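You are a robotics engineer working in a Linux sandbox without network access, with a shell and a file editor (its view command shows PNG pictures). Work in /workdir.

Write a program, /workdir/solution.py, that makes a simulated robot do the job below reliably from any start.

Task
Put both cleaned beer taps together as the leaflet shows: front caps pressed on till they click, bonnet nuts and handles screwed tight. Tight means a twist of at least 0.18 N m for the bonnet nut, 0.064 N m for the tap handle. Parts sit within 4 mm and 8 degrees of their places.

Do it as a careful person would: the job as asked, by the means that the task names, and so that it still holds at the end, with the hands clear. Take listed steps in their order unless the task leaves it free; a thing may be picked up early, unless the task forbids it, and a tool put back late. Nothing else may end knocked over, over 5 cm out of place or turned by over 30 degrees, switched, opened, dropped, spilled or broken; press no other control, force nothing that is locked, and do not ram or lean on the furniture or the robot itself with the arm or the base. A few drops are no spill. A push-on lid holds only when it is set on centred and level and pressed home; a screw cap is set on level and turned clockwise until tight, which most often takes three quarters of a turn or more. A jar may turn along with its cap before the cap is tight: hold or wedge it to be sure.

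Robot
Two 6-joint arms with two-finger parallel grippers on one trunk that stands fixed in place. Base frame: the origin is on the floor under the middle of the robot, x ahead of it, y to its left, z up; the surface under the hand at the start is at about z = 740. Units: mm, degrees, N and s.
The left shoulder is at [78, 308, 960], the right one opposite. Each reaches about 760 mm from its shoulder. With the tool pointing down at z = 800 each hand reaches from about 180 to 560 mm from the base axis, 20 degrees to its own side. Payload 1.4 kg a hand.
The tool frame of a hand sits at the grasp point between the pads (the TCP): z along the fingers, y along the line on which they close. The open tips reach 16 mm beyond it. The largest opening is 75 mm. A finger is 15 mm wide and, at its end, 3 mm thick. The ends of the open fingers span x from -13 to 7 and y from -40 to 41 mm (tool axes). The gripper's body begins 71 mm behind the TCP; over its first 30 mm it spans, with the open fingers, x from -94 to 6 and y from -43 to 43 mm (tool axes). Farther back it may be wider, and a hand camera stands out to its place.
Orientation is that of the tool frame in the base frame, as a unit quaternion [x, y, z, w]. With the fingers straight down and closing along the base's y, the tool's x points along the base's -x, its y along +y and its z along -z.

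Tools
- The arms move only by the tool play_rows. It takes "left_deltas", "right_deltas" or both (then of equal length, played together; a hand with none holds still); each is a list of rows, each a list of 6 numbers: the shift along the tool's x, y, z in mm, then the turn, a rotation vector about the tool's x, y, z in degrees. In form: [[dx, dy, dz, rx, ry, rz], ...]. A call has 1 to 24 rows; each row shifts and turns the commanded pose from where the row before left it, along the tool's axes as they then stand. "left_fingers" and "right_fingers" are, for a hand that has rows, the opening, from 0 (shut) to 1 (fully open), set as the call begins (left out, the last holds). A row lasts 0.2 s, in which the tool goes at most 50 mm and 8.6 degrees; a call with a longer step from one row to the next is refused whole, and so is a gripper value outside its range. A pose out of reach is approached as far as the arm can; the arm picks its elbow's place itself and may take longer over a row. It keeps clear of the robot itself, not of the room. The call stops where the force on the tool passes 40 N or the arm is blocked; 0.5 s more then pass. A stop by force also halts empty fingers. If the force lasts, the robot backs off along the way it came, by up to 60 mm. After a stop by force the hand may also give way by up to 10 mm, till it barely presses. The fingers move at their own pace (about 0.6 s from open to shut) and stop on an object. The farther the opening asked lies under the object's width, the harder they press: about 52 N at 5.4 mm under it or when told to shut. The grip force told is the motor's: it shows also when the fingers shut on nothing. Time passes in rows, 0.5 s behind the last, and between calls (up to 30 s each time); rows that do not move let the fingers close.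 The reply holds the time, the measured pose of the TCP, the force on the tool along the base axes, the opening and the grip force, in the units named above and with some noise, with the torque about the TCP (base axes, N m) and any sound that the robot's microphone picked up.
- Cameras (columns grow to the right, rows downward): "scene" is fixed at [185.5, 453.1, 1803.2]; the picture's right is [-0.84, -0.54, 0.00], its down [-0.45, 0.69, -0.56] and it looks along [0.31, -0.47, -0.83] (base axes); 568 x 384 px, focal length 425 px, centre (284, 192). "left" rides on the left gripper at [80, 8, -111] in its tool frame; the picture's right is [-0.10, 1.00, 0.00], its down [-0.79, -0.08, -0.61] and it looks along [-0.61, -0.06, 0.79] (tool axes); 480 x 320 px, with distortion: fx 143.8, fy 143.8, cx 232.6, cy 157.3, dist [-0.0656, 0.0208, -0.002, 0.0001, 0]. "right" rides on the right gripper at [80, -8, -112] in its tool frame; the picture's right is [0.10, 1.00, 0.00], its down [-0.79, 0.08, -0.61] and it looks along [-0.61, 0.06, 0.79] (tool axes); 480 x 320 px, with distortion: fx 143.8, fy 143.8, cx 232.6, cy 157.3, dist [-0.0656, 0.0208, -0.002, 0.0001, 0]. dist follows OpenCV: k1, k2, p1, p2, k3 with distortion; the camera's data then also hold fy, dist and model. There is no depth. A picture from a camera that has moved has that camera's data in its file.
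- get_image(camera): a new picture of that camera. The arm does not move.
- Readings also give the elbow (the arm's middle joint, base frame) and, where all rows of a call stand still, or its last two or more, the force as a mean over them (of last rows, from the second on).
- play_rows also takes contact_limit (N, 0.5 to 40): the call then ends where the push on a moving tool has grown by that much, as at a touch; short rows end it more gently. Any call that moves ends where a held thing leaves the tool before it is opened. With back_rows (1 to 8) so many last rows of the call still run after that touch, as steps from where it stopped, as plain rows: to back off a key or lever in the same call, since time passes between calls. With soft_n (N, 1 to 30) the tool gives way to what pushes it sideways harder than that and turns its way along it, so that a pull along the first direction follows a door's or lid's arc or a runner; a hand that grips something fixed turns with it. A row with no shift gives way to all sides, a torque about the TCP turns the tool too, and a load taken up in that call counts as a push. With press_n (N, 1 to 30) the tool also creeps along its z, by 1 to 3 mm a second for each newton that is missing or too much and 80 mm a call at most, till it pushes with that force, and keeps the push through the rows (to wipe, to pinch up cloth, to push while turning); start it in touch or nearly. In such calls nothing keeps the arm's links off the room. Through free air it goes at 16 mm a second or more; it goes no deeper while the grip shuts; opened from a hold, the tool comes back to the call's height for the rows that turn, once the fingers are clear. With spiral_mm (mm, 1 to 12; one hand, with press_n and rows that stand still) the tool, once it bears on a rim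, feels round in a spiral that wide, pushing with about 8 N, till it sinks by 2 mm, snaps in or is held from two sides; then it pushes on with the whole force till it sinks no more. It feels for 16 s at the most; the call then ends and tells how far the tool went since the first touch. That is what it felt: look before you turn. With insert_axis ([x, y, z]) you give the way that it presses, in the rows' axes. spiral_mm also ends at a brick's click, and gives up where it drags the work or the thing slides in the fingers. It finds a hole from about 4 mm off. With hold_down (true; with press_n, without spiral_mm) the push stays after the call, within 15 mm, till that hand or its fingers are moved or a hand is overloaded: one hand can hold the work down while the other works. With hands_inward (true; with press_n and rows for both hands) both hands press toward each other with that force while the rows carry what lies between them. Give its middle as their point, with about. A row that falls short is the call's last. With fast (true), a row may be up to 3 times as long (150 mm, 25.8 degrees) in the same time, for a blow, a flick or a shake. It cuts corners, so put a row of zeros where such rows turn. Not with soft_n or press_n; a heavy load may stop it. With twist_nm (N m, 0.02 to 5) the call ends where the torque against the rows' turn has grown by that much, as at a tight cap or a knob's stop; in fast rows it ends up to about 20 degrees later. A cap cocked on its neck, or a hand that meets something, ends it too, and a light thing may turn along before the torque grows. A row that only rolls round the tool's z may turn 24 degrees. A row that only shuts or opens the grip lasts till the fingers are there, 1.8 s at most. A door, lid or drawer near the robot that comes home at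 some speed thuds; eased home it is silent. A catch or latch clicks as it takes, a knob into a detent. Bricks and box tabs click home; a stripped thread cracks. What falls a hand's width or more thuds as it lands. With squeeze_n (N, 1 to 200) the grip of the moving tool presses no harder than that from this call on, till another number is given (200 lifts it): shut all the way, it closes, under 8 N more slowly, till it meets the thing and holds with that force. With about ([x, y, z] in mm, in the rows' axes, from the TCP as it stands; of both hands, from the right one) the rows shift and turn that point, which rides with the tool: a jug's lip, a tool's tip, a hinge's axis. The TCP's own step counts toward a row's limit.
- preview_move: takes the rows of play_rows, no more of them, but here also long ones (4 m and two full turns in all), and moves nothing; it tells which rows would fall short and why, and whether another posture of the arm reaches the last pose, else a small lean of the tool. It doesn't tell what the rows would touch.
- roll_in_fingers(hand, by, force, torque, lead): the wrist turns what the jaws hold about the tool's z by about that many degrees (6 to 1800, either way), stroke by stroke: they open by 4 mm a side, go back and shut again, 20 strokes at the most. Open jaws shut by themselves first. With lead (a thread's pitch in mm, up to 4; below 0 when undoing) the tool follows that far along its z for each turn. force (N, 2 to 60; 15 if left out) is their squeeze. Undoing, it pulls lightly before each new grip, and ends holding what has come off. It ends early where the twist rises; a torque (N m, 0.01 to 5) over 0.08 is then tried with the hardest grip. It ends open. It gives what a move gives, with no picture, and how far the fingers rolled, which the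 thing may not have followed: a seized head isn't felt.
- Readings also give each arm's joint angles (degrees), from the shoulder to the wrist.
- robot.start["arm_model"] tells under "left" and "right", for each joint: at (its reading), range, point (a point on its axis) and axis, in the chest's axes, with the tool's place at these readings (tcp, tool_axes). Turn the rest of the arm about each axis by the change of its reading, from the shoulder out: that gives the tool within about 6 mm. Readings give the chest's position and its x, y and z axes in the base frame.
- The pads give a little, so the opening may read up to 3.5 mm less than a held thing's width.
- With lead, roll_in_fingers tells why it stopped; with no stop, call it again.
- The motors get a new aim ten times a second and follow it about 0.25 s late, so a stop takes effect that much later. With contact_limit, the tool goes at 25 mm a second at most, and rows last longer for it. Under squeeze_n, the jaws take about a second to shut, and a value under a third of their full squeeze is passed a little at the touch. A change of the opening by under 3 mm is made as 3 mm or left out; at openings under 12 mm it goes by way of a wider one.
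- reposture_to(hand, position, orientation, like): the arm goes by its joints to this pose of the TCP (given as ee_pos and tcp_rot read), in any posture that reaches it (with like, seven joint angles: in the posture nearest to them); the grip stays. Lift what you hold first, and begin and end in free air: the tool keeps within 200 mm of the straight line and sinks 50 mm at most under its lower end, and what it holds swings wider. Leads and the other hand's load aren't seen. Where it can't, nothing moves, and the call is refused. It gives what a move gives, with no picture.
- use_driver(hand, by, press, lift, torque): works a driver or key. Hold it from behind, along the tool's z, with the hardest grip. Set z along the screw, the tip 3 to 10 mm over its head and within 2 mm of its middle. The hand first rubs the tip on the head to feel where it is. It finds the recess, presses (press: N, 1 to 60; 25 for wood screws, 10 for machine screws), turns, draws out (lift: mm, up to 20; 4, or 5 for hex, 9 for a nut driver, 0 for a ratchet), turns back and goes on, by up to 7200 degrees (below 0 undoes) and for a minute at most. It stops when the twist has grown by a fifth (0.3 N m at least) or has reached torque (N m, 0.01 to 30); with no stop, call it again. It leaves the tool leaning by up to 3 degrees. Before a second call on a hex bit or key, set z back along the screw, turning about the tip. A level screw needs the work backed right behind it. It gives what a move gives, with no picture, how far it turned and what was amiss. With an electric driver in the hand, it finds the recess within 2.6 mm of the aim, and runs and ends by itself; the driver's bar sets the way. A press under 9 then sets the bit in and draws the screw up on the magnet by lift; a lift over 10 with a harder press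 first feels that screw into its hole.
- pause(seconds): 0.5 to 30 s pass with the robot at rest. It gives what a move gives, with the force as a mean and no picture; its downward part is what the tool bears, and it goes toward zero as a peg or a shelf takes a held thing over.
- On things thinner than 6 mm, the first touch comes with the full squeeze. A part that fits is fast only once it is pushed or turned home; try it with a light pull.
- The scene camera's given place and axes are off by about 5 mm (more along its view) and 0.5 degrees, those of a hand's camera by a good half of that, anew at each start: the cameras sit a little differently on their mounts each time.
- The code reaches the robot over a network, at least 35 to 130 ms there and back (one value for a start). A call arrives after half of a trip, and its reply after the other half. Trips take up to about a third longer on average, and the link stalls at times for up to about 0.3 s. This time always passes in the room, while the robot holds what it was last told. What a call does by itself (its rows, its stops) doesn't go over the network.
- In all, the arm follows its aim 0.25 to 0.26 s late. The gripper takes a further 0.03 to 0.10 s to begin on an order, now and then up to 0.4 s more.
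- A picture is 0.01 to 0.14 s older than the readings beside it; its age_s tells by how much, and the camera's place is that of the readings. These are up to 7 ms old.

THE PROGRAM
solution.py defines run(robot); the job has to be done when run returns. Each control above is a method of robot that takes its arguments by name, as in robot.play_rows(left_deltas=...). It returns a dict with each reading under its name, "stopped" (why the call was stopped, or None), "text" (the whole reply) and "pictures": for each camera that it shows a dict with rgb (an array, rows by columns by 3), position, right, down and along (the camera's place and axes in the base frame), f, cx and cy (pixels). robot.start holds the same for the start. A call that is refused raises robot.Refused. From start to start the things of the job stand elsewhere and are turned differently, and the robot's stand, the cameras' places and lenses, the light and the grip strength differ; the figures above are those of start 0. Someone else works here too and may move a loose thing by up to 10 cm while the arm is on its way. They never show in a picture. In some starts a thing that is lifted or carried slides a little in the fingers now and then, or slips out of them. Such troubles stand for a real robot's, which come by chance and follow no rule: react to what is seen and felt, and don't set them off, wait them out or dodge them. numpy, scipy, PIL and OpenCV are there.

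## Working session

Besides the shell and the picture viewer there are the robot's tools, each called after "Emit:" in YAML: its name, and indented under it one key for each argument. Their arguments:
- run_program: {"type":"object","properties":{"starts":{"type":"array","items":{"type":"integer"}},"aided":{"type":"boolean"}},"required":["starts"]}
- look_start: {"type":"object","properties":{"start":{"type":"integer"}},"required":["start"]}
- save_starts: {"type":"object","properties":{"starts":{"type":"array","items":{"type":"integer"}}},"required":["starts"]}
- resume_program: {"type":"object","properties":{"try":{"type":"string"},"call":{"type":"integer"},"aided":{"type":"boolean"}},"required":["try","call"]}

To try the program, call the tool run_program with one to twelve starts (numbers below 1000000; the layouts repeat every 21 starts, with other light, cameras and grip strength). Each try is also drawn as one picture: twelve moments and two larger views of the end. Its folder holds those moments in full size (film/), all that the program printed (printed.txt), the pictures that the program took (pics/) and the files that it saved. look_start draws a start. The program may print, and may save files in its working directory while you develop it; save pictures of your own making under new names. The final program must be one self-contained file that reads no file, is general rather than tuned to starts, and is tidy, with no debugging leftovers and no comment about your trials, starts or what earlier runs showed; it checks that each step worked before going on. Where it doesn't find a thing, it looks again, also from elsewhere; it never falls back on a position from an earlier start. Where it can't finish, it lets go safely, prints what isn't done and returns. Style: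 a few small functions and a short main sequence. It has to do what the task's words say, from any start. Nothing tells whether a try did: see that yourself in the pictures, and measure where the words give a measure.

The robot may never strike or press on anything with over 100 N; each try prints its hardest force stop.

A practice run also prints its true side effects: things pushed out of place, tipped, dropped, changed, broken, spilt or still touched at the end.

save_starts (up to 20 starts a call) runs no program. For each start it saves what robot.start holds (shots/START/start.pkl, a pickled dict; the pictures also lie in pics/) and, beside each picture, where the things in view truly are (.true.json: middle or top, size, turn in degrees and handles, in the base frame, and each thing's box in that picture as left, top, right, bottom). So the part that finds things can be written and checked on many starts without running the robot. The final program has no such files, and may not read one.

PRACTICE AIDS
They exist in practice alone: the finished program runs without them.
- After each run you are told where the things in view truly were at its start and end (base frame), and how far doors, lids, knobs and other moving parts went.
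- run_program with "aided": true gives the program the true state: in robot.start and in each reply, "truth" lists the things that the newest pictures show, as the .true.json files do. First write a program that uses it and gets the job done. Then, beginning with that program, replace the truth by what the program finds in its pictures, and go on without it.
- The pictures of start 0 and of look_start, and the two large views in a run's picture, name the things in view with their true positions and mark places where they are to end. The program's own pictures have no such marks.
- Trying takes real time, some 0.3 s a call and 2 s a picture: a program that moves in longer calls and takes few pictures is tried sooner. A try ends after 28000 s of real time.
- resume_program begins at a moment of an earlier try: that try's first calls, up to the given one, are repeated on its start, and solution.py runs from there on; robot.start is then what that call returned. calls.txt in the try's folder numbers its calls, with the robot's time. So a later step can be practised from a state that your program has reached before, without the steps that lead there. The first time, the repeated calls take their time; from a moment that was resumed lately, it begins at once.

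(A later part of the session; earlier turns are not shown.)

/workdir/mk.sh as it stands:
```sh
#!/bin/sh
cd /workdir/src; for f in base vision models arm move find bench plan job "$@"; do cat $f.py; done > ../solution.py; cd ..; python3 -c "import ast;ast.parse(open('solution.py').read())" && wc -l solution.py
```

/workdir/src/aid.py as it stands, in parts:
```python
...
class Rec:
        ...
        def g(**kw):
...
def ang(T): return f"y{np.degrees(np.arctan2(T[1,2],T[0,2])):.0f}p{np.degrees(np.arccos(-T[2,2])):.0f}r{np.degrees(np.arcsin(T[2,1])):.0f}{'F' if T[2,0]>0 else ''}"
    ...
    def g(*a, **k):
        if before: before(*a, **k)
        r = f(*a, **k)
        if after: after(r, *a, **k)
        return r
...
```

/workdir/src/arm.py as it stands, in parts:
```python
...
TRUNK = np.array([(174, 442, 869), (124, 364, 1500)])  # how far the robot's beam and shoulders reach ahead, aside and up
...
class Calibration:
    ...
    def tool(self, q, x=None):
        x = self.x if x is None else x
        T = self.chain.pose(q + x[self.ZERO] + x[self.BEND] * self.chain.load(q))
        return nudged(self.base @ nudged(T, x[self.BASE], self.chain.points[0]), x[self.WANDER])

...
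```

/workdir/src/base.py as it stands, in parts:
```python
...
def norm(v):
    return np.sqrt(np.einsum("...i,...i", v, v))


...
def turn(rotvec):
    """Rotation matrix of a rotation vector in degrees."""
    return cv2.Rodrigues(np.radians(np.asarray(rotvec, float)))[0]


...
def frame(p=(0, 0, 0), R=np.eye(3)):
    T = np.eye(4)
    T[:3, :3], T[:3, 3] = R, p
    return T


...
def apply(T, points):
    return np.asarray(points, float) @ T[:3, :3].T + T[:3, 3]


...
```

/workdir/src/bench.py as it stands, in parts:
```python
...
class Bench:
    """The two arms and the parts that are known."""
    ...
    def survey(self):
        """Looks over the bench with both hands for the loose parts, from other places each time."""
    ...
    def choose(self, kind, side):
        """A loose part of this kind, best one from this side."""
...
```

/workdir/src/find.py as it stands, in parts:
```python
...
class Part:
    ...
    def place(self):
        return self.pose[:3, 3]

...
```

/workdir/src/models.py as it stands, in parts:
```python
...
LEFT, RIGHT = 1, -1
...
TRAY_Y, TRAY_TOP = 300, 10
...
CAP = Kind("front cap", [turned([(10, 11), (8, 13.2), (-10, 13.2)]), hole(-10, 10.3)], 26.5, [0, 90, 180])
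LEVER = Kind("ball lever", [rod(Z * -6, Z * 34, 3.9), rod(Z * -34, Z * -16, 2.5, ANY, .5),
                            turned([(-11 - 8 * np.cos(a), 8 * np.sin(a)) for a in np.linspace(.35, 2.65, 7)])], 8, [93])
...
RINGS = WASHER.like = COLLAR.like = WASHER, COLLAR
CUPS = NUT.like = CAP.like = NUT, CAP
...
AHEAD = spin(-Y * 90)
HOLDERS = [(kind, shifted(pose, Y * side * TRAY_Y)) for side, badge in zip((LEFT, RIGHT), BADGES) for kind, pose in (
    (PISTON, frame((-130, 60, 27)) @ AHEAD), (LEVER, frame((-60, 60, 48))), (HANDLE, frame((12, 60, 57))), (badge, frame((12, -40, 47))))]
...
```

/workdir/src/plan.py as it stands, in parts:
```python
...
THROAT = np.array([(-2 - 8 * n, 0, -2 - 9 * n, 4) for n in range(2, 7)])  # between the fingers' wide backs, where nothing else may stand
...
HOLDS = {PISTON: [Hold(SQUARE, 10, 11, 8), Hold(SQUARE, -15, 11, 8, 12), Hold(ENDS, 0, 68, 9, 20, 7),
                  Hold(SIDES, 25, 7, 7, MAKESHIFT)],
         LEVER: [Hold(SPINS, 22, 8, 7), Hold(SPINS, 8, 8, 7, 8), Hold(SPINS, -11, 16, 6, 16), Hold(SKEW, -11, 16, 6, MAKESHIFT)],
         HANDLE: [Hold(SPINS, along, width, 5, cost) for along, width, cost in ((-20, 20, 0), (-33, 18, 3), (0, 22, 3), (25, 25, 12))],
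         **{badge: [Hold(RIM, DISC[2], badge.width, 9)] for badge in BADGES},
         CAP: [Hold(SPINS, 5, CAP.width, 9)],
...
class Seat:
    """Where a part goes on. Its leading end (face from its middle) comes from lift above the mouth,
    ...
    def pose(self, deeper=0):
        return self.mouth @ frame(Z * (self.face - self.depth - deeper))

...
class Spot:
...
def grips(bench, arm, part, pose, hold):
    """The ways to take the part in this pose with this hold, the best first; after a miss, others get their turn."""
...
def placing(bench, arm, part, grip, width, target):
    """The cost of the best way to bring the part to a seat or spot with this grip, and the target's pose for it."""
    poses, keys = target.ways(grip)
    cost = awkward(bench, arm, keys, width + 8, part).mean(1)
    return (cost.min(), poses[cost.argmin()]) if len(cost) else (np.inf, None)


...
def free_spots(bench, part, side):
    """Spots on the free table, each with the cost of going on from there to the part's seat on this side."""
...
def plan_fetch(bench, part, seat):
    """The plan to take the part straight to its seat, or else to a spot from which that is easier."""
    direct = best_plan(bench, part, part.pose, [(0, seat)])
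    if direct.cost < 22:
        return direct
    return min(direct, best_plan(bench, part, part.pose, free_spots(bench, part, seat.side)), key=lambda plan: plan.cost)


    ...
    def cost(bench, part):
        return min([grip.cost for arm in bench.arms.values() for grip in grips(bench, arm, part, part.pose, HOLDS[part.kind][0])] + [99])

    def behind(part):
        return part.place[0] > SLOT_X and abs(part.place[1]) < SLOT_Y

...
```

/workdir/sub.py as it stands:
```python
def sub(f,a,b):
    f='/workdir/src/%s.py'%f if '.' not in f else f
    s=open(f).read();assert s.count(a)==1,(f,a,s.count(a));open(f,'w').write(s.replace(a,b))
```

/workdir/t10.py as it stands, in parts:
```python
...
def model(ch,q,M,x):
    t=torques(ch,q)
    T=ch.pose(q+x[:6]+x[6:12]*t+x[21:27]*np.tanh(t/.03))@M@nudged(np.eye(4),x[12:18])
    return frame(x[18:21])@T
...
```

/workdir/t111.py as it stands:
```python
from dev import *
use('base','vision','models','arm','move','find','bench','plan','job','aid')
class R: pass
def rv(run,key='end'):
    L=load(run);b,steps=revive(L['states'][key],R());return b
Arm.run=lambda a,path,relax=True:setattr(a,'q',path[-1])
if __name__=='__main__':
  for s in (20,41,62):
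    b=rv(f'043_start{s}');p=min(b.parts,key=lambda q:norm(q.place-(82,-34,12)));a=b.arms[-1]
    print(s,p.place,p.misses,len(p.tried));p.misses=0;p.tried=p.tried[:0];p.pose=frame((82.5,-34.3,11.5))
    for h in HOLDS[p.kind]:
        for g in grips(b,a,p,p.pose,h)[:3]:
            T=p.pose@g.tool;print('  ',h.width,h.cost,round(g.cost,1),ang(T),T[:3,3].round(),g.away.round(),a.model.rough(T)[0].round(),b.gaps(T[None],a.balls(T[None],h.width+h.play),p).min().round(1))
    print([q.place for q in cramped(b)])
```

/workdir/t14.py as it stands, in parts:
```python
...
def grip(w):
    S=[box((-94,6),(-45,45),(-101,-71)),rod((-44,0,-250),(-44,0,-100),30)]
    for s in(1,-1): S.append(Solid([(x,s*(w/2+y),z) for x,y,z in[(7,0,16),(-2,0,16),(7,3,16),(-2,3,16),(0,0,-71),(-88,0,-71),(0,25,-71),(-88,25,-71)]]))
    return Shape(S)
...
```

```bash
cd /workdir; export OMP_NUM_THREADS=1; python3 t120.py 045_start{361,360,339,340,146,272,83,104} 2>&1 | cut -c1-150
```

```text
start361 129 BAD l [-62.1  56.9  92.3] > [-30.5  54.6  92.8] [-5.  1.  4.] y-1p39 T [-26.  58. 100.] [-4. 58. 99.] [ 30.  26. 110.  10. 107.  20.]
start361 143 BAD l [-54.8  58.1  90.1] > [-30.5  53.6  89.6] [-4. -1.  0.] y-2p38 T [-4. 58. 99.] [-4. 58. 99.] [ 30.  27. 110.  10. 106.  20.]
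start361 156 OK  l [-54.1  57.4  90. ] > [-38.8  57.4  90.8] [-6.  0.  5.] y-0p37 T [-4. 58. 99.] [-4. 58. 99.] [ 30.  26. 110.  12. 107.  20.]
start361 787 BAD r [-69.2 -56.8  90.7] > [-66.4 -57.9  90.9] [-11.   0.  10.] y-0p32 T [-33. -58.  99.] [-30. -58. 100.] [ 41.  36.  92.  28. 108.  30
start361 799 OK  r [-54.4 -55.   91.8] > [-39.3 -55.5  93.1] [-7. -1.  4.] y1p37 T [-18. -58. 100.] [ -4. -58.  99.] [ 40.  37.  91.  23. 110.  31.]
start360 118 OK  l [-52.2  56.8  92.9] > [-37.1  58.   91.9] [-6.  1.  5.] y-0p37 T [-17.  58. 100.] [-4. 58. 99.] [ 38.  30. 103.  15. 112.  30.]
start360 788 BAD r [-69.5 -56.2  90.6] > [-66.9 -57.   90.3] [-14.  -1.  12.] y-1p32 T [-33. -58.  99.] [-30. -58. 100.] [ 38.  30. 101.  24. 111.  30
start360 799 OK  r [-52.6 -55.7  92.1] > [-39.6 -56.2  92.1] [-5.  0.  4.] y0p37 T [-17. -58. 100.] [ -4. -58.  99.] [ 36.  32. 101.  18. 112.  30.]
start339 122 OK  l [-67.5  55.2  91.3] > [-38.5  57.2  91.6] [-6.  1.  5.] y1p38 T [-32.  58.  99.] [-4. 58. 99.] [ 38.  30. 104.  15. 113.  29.]
start339 745 OK  r [-53.8 -56.9  91.9] > [-39.2 -56.9  92.1] [-7. -2.  3.] y0p37 T [-18. -58. 100.] [ -4. -58.  99.] [ 36.  31. 102.  17. 112.  30.]
start340 123 OK  l [-52.8  55.8  89.8] > [-38.9  56.7  90.7] [-7.  0.  4.] y-1p37 T [-17.  58. 100.] [-4. 58. 99.] [ 30.  26. 110.  12. 106.  20.]
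start340 817 OK  r [-52.6 -56.1  92.6] > [-39.1 -56.5  92.7] [-5. -1.  5.] y0p37 T [-17. -58. 100.] [ -4. -58.  99.] [ 40.  37.  92.  22. 110.  30.]
start146 157 BAD r [-47.9  59.   92.2] > [-28.9  62.8  93.1] [-4.  1.  2.] y2p39 T [-12.6  58.1 100. ] [-4.1 58.1 99. ] [ 16.  26. 108.  23. 123.  52.
start146 171 OK  r [-49.4  57.7  91.8] > [-37.3  61.1  91.9] [-6. -0.  4.] y1p38 T [-4.1 58.1 99. ] [-3.4 58.8 99. ] [ 16.  26. 108.  25. 123.  52.]
start146 895 OK  r [-51.6 -57.   90.3] > [-37.6 -55.2  91.3] [-10.   0.   9.] y2p37 T [-14.7 -57.2 100. ] [ -3.4 -57.2  99. ] [  5.   7. 135.  12. 118
start272 179 BAD r [-50.6  59.9  92. ] > [-29.6  63.8  93.5] [-3.  1.  2.] y2p39 T [-15.5  58.1 100. ] [-4.1 58.1 99. ] [ 16.  26. 108.  23. 124.  52.
start272 192 OK  r [-48.7  59.3  90.8] > [-36.9  60.8  92. ] [-6. -2.  3.] y2p38 T [-4.1 58.1 99. ] [-3.4 58.8 99. ] [ 16.  26. 109.  24. 123.  52.]
start272 790 OK  r [-51.3 -56.2  90. ] > [-37.9 -54.8  91.7] [-10.   0.   9.] y2p37 T [-15.5 -57.9 100. ] [ -3.4 -57.2  99. ] [  5.   7. 135.  11. 118
start83 270 OK  r [-49.4  59.2  92.6] > [-37.9  61.9  92.8] [-6. -1.  4.] y2p38 T [-13.3  58.8 100. ] [-3.4 58.8 99. ] [ 16.  26. 108.  24. 122.  51.]
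start83 981 OK  r [-51.  -56.3  91.3] > [-38.3 -55.1  92. ] [-10.  -2.   8.] y2p37 T [-15.5 -57.9 100. ] [ -3.4 -57.2  99. ] [  5.   7. 135.  11. 117.
start104 189 OK  r [-50.1  57.9  88.8] > [-38.   60.6  91. ] [-6.  0.  4.] y2p38 T [-14.   58.1 100. ] [-3.4 58.8 99. ] [ 16.  26. 108.  25. 122.  51.
start104 812 OK  r [-49.4 -56.9  91.3] > [-37.8 -55.2  91.6] [-10.  -0.   8.] y2p37 T [-13.3 -57.2 100. ] [ -3.4 -57.2  99. ] [  5.   7. 135.  11. 118
```

```bash
cd /workdir; sed -n '/#12 put/,$p' runs/045_start125/dev.txt | grep -v "OFF\|unplaced" | cut -c1-125 | head -24; for s in 83 146 230; do echo == $s; sed -n '/#12 put/,/#13/p' runs/045_start$s/dev.txt | grep -v "OFF\|unplaced\|survey\|aim\|out from" | cut -c1-125 | head -9; done; for f in runs/045*/dev.txt runs/037*/dev.txt; do grep -c " survey " $f; done | tr '\n' ' '
```

```text
985 1820s #12 put_on right front cap
992 1833s   inspect bonnet nut GONE [144.6 -383.2 20.7] [0.31 0.93 -0.19] 0.33 T[-35 -351 21]y-83t0
999 1852s   inspect bonnet nut sure [-35.0 -350.8 23.3] [-0.02 0.02 1.00] 0.53 T[-35 -351 21]y-83t0
1039 1943s survey badge[12 -340 48]0.58 badge[13 260 47]0.47 lever[-61 -240 48]0.37 handle[31 -252 23]0.48 nut[-34 -352 22]0.
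1044 1984s    ! play_rows None heard: thud
1047 1989s   inspect bonnet nut sure [-34.9 -350.8 23.1] [-0.01 0.01 1.00] 0.48 T[-35 -351 21]y-83t0
1053 2000s   inspect bonnet nut GONE [-184.5 -325.1 17.1] [-0.98 -0.01 0.19] 0.60 T[-35 -351 21]y-83t0
1092 2080s survey badge[11 -341 48]0.58 badge[13 260 47]0.51 lever[-59 -241 47]0.42 nut[-35 -352 22]0.53 handle[33 -252 21]0.
1099 2125s   inspect front cap GONE [-181.8 -312.9 23.2] [-0.97 0.01 0.24] 0.73 Tbonnet nut[-35 -351 21]y-83t0
1139 2212s survey badge[12 -340 48]0.57 badge[12 261 47]0.53 lever[-58 -240 48]0.42 handle[32 -252 23]0.61 nut[-36 -351 23]0.
1139 2212s TROUBLE no front cap found 0.20 [0.3 -3.5 -0.2]
1148 2255s   inspect front cap GONE [208.8 120.5 9.8] [-0.04 0.00 -1.00] 0.31 Tbonnet nut[0 58 129]y-79t0
1155 2275s   inspect bonnet nut sure [-34.9 -350.9 23.1] [-0.01 0.01 1.00] 0.48 T[-35 -351 21]y-83t0
1196 2371s survey badge[12 -340 48]0.62 badge[13 260 47]0.60 lever[-59 -239 47]0.31 nut[-35 -351 21]0.53 handle[33 -252 22]0.
1204 2416s   inspect bonnet nut sure [-34.8 -350.8 23.0] [-0.00 0.01 1.00] 0.51 T[-35 -351 21]y-83t0
1248 2532s survey badge[12 -340 48]0.62 badge[12 260 48]0.52 lever[-60 -241 48]0.38 nut[-36 -351 23]0.50 handle[33 -252 22]0.
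1254 2568s   inspect front cap GONE [144.5 -360.6 16.7] [0.11 0.99 -0.03] 0.31 Tbonnet nut[-35 -351 21]y-83t0
1262 2587s   inspect bonnet nut sure [-35.0 -350.9 22.8] [-0.02 0.01 1.00] 0.52 T[-35 -351 21]y-83t0
1310 2716s survey badge[12 -340 48]0.57 badge[12 260 48]0.48 lever[-58 -239 48]0.40 nut[-35 -352 22]0.54 handle[33 -252 21]0.
1310 2716s TROUBLE no front cap found 0.17 [0.1 -0.4 -0.0]
1319 2759s   inspect bonnet nut sure [-35.0 -351.0 22.8] [-0.01 0.01 1.00] 0.48 T[-35 -351 21]y-83t0
1326 2776s   inspect bonnet nut GONE [-176.8 -248.7 28.9] [-0.89 -0.01 0.46] 0.55 T[-35 -351 21]y-83t0
1369 2885s survey badge[11 -340 49]0.56 badge[12 261 47]0.50 lever[-58 -240 47]0.37 handle[34 -253 20]0.63 nut[-36 -352 22]0.
1377 2929s   inspect bonnet nut sure [-35.0 -350.7 23.1] [-0.01 0.01 1.00] 0.51 T[-35 -351 21]y-83t0
== 83
981 1823s #12 put_on right front cap
989 1840s   inspect front cap sure [-66.3 -285.0 24.3] [-1.00 -0.08 0.01] 0.51 T[-66 -286 23]y-87t90
989 1840s   plan inf None
989 1840s   draw right y90p45r0F T[-66 -286 23]y-87t90
1000 1872s   drawn Tbonnet nut[-35 -351 21]y-83t0
1000 1872s TROUBLE the jaws could not get at the front cap 0.60 [-0.4 1.2 0.4]
1048 1990s   inspect front cap sure [-61.4 -379.4 22.9] [-1.00 -0.01 0.00] 0.40 T[-62 -379 23]y-89t90
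1048 1990s   plan 24.0 right w26.5 y42p27r19 DETOUR [-205 120 13][-0.0 -1.0 0.0]
1058 2008s   grasp 25.8 [-65.7 -379.4 27.5]
== 146
895 1461s #12 put_on right front cap
903 1477s   inspect front cap sure [-66.3 -285.4 24.5] [-1.00 -0.05 0.01] 0.54 T[-66 -286 23]y-87t90
903 1477s   plan inf None
903 1477s   draw right y90p45r0F T[-66 -286 23]y-87t90
913 1507s   drawn Tbonnet nut[-35 -351 21]y-83t0
913 1507s TROUBLE the jaws could not get at the front cap 0.69 [0.1 1.1 0.2]
961 1615s   inspect front cap sure [-62.3 -378.1 23.8] [-1.00 -0.01 -0.02] 0.58 T[-62 -378 24]y-89t90
961 1615s   plan 23.7 right w26.5 y39p20r13 DETOUR [-205 120 13][-0.0 -1.0 0.0]
970 1631s   grasp 25.6 [-66.9 -378.2 24.8]
== 230
1069 1797s #12 put_on right front cap
1078 1817s   inspect front cap sure [-66.6 -284.9 24.6] [-1.00 -0.06 0.01] 0.60 T[-66 -286 23]y-87t90
1078 1817s   plan inf None
1078 1817s   draw right y90p45r0F T[-66 -286 23]y-87t90
1088 1846s   drawn Tbonnet nut[-35 -351 21]y-83t0
1088 1846s TROUBLE the jaws could not get at the front cap 0.67 [0.5 1.0 0.3]
1139 1966s   inspect front cap sure [-61.6 -376.4 24.2] [-1.00 -0.03 -0.00] 0.58 T[-61 -375 24]y-88t90
1139 1966s   plan 15.2 right w26.5 y45p52r41
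1146 1976s TROUBLE the front cap is not where it was 0.19 [-0.2 0.3 -0.4]
1 25 3 5 4 1 2 4 1 1 2 4 1 2 3 1 2 1 1 1 2 1 1 2 
```

```bash
cd /workdir; cat > t130.py <<'E'
from t111 import *
for s in (83,146,230,104):
  b=rv(f'045_start{s}',12);p=min([q for q in b.parts if not q.fitted],key=lambda q:norm(q.place-(-66,-285,23)));p.kind=CAP;a=b.arms[-1]
  p.pose=frame((-66.3,-285.2,24.3),turn(Z*3))@AHEAD
  G=grips(b,a,p,p.pose,HOLDS[CAP][0]);S=free_spots(b,p,RIGHT)
  print(s,len(G),[(round(g.cost),ang(p.pose@g.tool),round(g.tool[2,2],2),round(min(c+placing(b,a,p,g.tool,26.5,t)[0] for c,t in S),1)) for g in G[:4]])
  print('   ',[(q.kind.name,q.place.round()) for q in b.parts if q is not p and norm(q.place-p.place)<130])
  import builtins;T0=THROAT;THROAT=np.array([(0,0,-900,1.)]);print('   no throat',len(grips(b,a,p,p.pose,HOLDS[CAP][0])));THROAT=T0
E
export OMP_NUM_THREADS=1; python3 t130.py | sed 's/np.float64//g; s/array//g'; for s in 104 251 272 293; do sed -n '/#12 put/,/#13/p' runs/045_start$s/dev.txt | grep  "plan\|inspect" | cut -c1-125 | head -3; done;  sed -n '/#2 put/,/#3/p' runs/045_start125/dev.txt | grep -v "OFF\|unplaced\|survey\|aim\|out from" | cut -c1-125 | head -24
```

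```text
83 1 [(16, 'y177p0r0', (-0.0), (19.0))]
    [('water badge', ([  12., -340.,   48.])), ('ball lever', ([ -60., -240.,   48.])), ('tap handle', ([  34., -252.,   20.])), ('bonnet nut', ([ -35., -352.,   22.]))]
   no throat 1
146 2 [(11, 'y177p0r0', (-0.0), (19.0)), (17, 'y-177p5r0F', (0.09), (19.0))]
    [('water badge', ([  13., -340.,   48.])), ('ball lever', ([ -60., -240.,   48.])), ('tap handle', ([  33., -252.,   22.])), ('bonnet nut', ([ -35., -351.,   22.]))]
   no throat 2
230 2 [(12, 'y177p0r0', (-0.0), (19.0)), (14, 'y-177p5r0F', (0.09), (19.0))]
    [('water badge', ([  12., -340.,   48.])), ('ball lever', ([ -60., -240.,   47.])), ('tap handle', ([  33., -251.,   22.])), ('bonnet nut', ([ -35., -352.,   22.]))]
   no throat 2
104 5 [(7, 'y-114p11r-10F', (0.09), (20.8)), (7, 'y-132p14r-10F', (0.17), (20.5)), (9, 'y-87p10r-10F', (-0.0), (21.1)), (10, 'y-125p25r-20F', (0.26), (20.0))]
    [('water badge', ([  12., -340.,   48.])), ('tap handle', ([  33., -252.,   22.])), ('bonnet nut', ([ -35., -352.,   22.]))]
   no throat 5
820 1354s   inspect front cap sure [-150.5 124.8 14.3] [-0.02 -1.00 0.01] 0.51 T[-151 125 13]y-1t90
820 1354s   plan 4.3 right w26.5 y86p45r-3
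1314 2243s   inspect front cap sure [-202.2 130.0 15.3] [0.02 1.00 0.05] 0.46 T[-202 130 14]y180t90
1314 2243s   plan 21.7 left w26.5 y-83p48r9
798 1297s   inspect front cap sure [-162.5 123.0 14.5] [-0.01 -1.00 0.01] 0.51 T[-162 124 14]y0t90
798 1297s   plan 4.3 right w26.5 y89p44r-1
1363 2336s   plan 29.5 right w26.5 y128p2r1F DETOUR [-205 120 13][-0.0 -1.0 0.0]
1393 2393s   inspect front cap sure [-199.9 118.6 15.2] [-0.02 -1.00 -0.00] 0.40 T[-200 120 14]y0t90
1393 2393s   plan 4.3 right w26.5 y90p40r1
242 549s #2 put_on left front cap
242 549s   plan 7.5 right w26.5 y4p38r10
259 572s   grasp 25.5 [-133.3 250.5 25.3]
262 575s   picked [-127.4 250.4 24.2] T[-129 248 50]y-97t90 Gerr [0.0 0.0 0.6 -0.0 -1.5 -0.0]
263 578s    ! play_rows stopped in row 7 (right hand): the held thing left the tool; the commanded pose is now the measured o
264 578s TROUBLE stopped in row 7 (right hand): the held thing left the tool; the commanded pose is now the measured one 0.54
314 702s   inspect front cap sure [-148.6 142.6 10.8] [-0.02 -0.01 -1.00] 0.41 T[-148 144 10]y-59t180
314 702s   plan 35.5 left w26.5 y61p34r-1F DETOUR [-205 -60 13][0.7 -0.7 0.0]
333 741s   grasp 25.9 [-146.9 142.6 12.1]
336 744s   picked [-147.2 143.1 10.7] T[-147 143 39]y-59t179 Gerr [-0.2 0.0 1.4 0.0 1.1 0.0]
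345 762s   put down y-32p58r20 [-205 -60 13] [0.7 -0.7 0.0]
353 784s   inspect front cap sure [-205.0 -59.2 15.0] [0.70 -0.71 -0.06] 0.45 T[-205 -59 14]y45t90
353 784s   plan 14.0 right w26.5 y120p40r-11
357 790s TROUBLE the front cap is not where it was 0.35 [0.0 0.0 0.0]
369 816s   inspect front cap sure [-204.3 -59.5 13.9] [0.71 -0.70 0.04] 0.37 T[-205 -59 14]y45t90
369 816s   plan 16.1 right w26.5 y119p34r-11
380 831s   grasp 25.5 [-201.5 -61.9 16.4]
383 834s   picked [-204.5 -58.7 15.4] T[-203 -56 44]y47t90 Gerr [0.7 0.0 -0.0 0.0 -0.9 -0.0]
412 889s   in [-1.3 -0.7 0.4]
416 896s    ! play_rows None heard: snap
423 904s   check T[-32 59 100]y-90t90 0.44 [0.3 -0.3 0.2]
423 904s #3 put_on left ball lever
```

```bash
cd /workdir; cat > e.py <<'E'
from sub import sub
sub('bench', '''        """A loose part of this kind, best one from this side."""
        for _ in range(8):
            likely = [part for part in self.parts if not part.fitted and part.kind in ((kind,) if part.sure else kind.like)]
            if self.stale or not likely:
                self.survey()
                continue
            part = min(likely, key=lambda part: (part.kind is not kind, 200 * part.misses - side * part.place[1]))
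''', '''        """A loose part of this kind, best one from this side; a lever close to the robot hems others in, and goes first."""
        def rank(part):
            close = kind is LEVER and apply(self.arms[side].model.station, part.place)[0] < TRUNK[0, 0] + 100
            return part.kind is not kind, 200 * part.misses - side * part.place[1] - 900 * (close and part.in_holder)

        for _ in range(8):
            likely = [part for part in self.parts if not part.fitted and part.kind in ((kind,) if part.sure else kind.like)]
            if (self.stale or not likely) and self.surveys < MOST_SURVEYS:
                self.survey()
                continue
            if not likely:
                break
            part = min(likely, key=rank)
''')
sub('bench', "NEAR_VIEWS = [(-35, 45, .27), (0, 20, 0), (35, 45, .27)]\n", "NEAR_VIEWS = [(-35, 45, .27), (0, 20, 0), (35, 45, .27)]\nMOST_SURVEYS = 14\n")
sub('plan', '''    """The lying parts that are hard to take, or will be once the taps are built."""''', '''    """The parts that lie near the taps and are hard to take, or will be once these are built."""''')
sub('plan', '''    return [part for part in bench.parts if part.kind in RINGS + CUPS
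            and (behind(part) or cost(built, part) > min(cost(bench, part) + 8, 16))]
''', '''    near = [part for part in bench.parts if part.kind in RINGS + CUPS and abs(part.place[1]) < TRAY_Y - 90]
    return [part for part in near if behind(part) or cost(built, part) > min(cost(bench, part) + 8, 16)]
''')
sub('job', '''        if part.place[2] < 40 and not part.in_holder:
''', '''        if part.place[2] < 40 and not part.in_holder and (kind in RINGS or part.misses > 2):
''')
E
PYTHONPATH=. python3 e.py; cat > t131.py <<'E'
from t111 import *
Bench.inspect=lambda b,p:setattr(p,'sure',True)
for s in (83,146,230,272,293,251,339,361):
  b=rv(f'045_start{s}',3);seat=Seat(LEVER,LEFT);p=b.choose(LEVER,LEFT);pl=plan_fetch(b,p,seat)
  out=[s,p.place.round(),round(pl.cost,1),pl.arm.name,ang(pl.pose@pl.grip.tool),pl.target is seat]
  if s%21==20 and s in (83,146,230):
    b=rv(f'045_start{s}',12);b.parts=[q for q in b.parts if q.fitted or q.kind is not LEVER];p=min([q for q in b.parts if not q.fitted],key=lambda q:norm(q.place-(-66,-285,23)));p.kind=CAP
    for dy in (0,1.5):
      p.pose=frame((-66.3-dy,-285.2,24.3-dy),turn(Z*(3+dy)))@AHEAD;pl=plan_fetch(b,p,Seat(CAP,RIGHT));out+=['| cap',round(pl.cost,1),pl.arm and ang(pl.pose@pl.grip.tool)]
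    b=rv(f'045_start{s}',13);b.parts=[q for q in b.parts if q.fitted or q.kind is not LEVER]+[Part(*HOLDERS[1])];seat=Seat(LEVER,RIGHT);p=b.choose(LEVER,RIGHT);pl=plan_fetch(b,p,seat)
    out+=['| lever',p.place.round(),round(pl.cost,1),pl.arm.name,ang(pl.pose@pl.grip.tool),pl.target is seat]
  print(*out)
E
export OMP_NUM_THREADS=1; time python3 t131.py; for s in 104 272 251 293; do grep -h "cramped" runs/045_start$s/dev.txt; sed -n '/#13 put/,/#14/p' runs/045_start$s/dev.txt | grep "plan\|TROUBLE\|picked" | cut -c1-120; done
```

```text
83 [ -58. -240.   48.] 5.8 right y59p36r-1 True | cap 25.9 y-114p11r-10F | cap 26.3 y-112p11r-10F | lever [-60. 360.  48.] 5.2 right y60p55r0 True
146 [ -60. -240.   48.] 5.6 right y60p39r0 True | cap 25.8 y-114p11r-10F | cap 26.1 y-112p11r-10F | lever [-60. 360.  48.] 5.2 right y60p55r0 True
230 [ -60. -240.   48.] 5.6 right y59p39r-0 True | cap 25.8 y-114p11r-10F | cap 26.2 y-112p11r-10F | lever [-60. 360.  48.] 5.2 right y60p55r0 True
272 [ -60. -240.   48.] 5.7 right y61p39r1 True
293 [ -60. -240.   48.] 5.6 right y60p38r-0 True
251 [ -59. -240.   49.] 5.7 right y61p36r1 True
339 [-61. 359.  47.] 3.9 left y-9p44r1 True
361 [-60. 360.  46.] 3.9 left y-8p45r2 True
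41 81s cramped front cap[-66 -285 25] brass collar[83 -34 12]
867 1427s   plan 5.7 right w8 y60p34r0
879 1443s   picked [-60.4 -240.6 47.2] T[-60 -240 79]y-91t1 Gerr [0.0 0.0 0.0 -0.0 -0.4 -0.0]
41 78s cramped front cap[-67 -286 26] brass collar[83 -34 12]
830 1344s   plan 5.7 right w8 y61p34r1
843 1361s   picked [-60.0 -240.4 47.4] T[-59 -239 80]y-90t1 Gerr [0.8 0.0 -0.3 0.0 -1.5 0.0]
41 85s cramped front cap[-66 -286 24] brass collar[83 -33 12]
1351 2314s   plan 5.7 right w8 y59p35r-0
1368 2342s   picked [-59.8 -240.1 46.3] T[-59 -240 79]y-90t0 Gerr [0.1 0.0 0.4 -0.0 -0.3 0.0]
48 127s cramped brass collar[83 -34 13]
1428 2447s   plan 5.7 right w8 y60p38r-0
1439 2462s   picked [-59.8 -240.9 47.1] T[-59 -240 80]y-91t1 Gerr [-1.3 0.0 0.4 0.0 -0.3 0.0]
real	0m33.466s
user	0m32.581s
sys	0m0.424s
```

```bash
cd /workdir; ./mk.sh; python3 t105.py; cp -r src old/src16; cp solution.py old/solution16.py; grep -n "#" solution.py | grep -v "^[0-9]*:# ---" | cut -c1-170; grep -n "print\|open(" solution.py; python3 -c "
import importlib.util as u;s=u.spec_from_file_location('s','solution.py');m=u.module_from_spec(s);s.loader.exec_module(m);print(m.run)"
```

```text
1726 solution.py
unused ['_', '__init__']
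long [(186, 137), (297, 137), (379, 139), (397, 138), (519, 139), (837, 138), (1163, 139), (1184, 137), (1304, 136), (1338, 137), (1433, 138)]
big [('find_parts', 28), ('pick', 34), ('insert', 27), ('screw', 27), ('__init__', 26), ('solve', 27), ('route', 28)]
attr set()
318:# The station's frame has its origin on the table, midway between the taps' necks; x points away from the robot.
399:BEAM = Shape([box((0, 150), span(0, 420), (800, 850), *UNSEEN)])  # carries the shoulders; in the robot's frame
439:TRUNK = np.array([(174, 442, 869), (124, 364, 1500)])  # how far the robot's beam and shoulders reach ahead, aside and up
534:        self.limits[0, 2] = 8 + chain.solve(shifted(chain.tcp, X * 999))[0][2]  # the elbow stays a little bent
989:PLAY, WIDE = 11, 14  # by how much the jaws open wider than a part, to take it and to swing round it
992:          (110, 110, 290, -45, 50), (-150, 110, 260, 0, 10)]  # x and y of the point, distance, yaw and pitch
1184:THROAT = np.array([(-2 - 8 * n, 0, -2 - 9 * n, 4) for n in range(2, 7)])  # between the fingers' wide backs, where nothing else may stand
1186:# A way to hold a part: how the jaws may lie on it, where along its z, how far apart, how much higher at the most,
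1187:# at what further cost, and by how much wider they open.
1189:MAKESHIFT = 25  # the cost of a hold that only serves to get a part out of a corner
1190:Grip = collections.namedtuple("Grip", "cost tool hold away")  # the tool's pose in the part's frame; the way in and out
1238:        if self.kind is CAP and grip[2, 2] > -.52:  # the hand has to point along the push that clicks it on
1379:THREADS = {NUT: (133, 4.4), HANDLE: (184, 5)}  # height at which it is turned, and how far it goes down
1445:    part.in_hand = part.gripped = nudged(inv(grip.tool), off * (1, 0, 1, 0, 1, 0))  # the pads put the rest right
1615:    part.misses += 1  # so that a failure is followed by a new grip
1702:            print("Trouble:", trouble)
1722:        print("Not done:", ", ".join(dict.fromkeys(seat.name for _, seat in steps)))
<function run at 0x7fdfcd19fc40>
```

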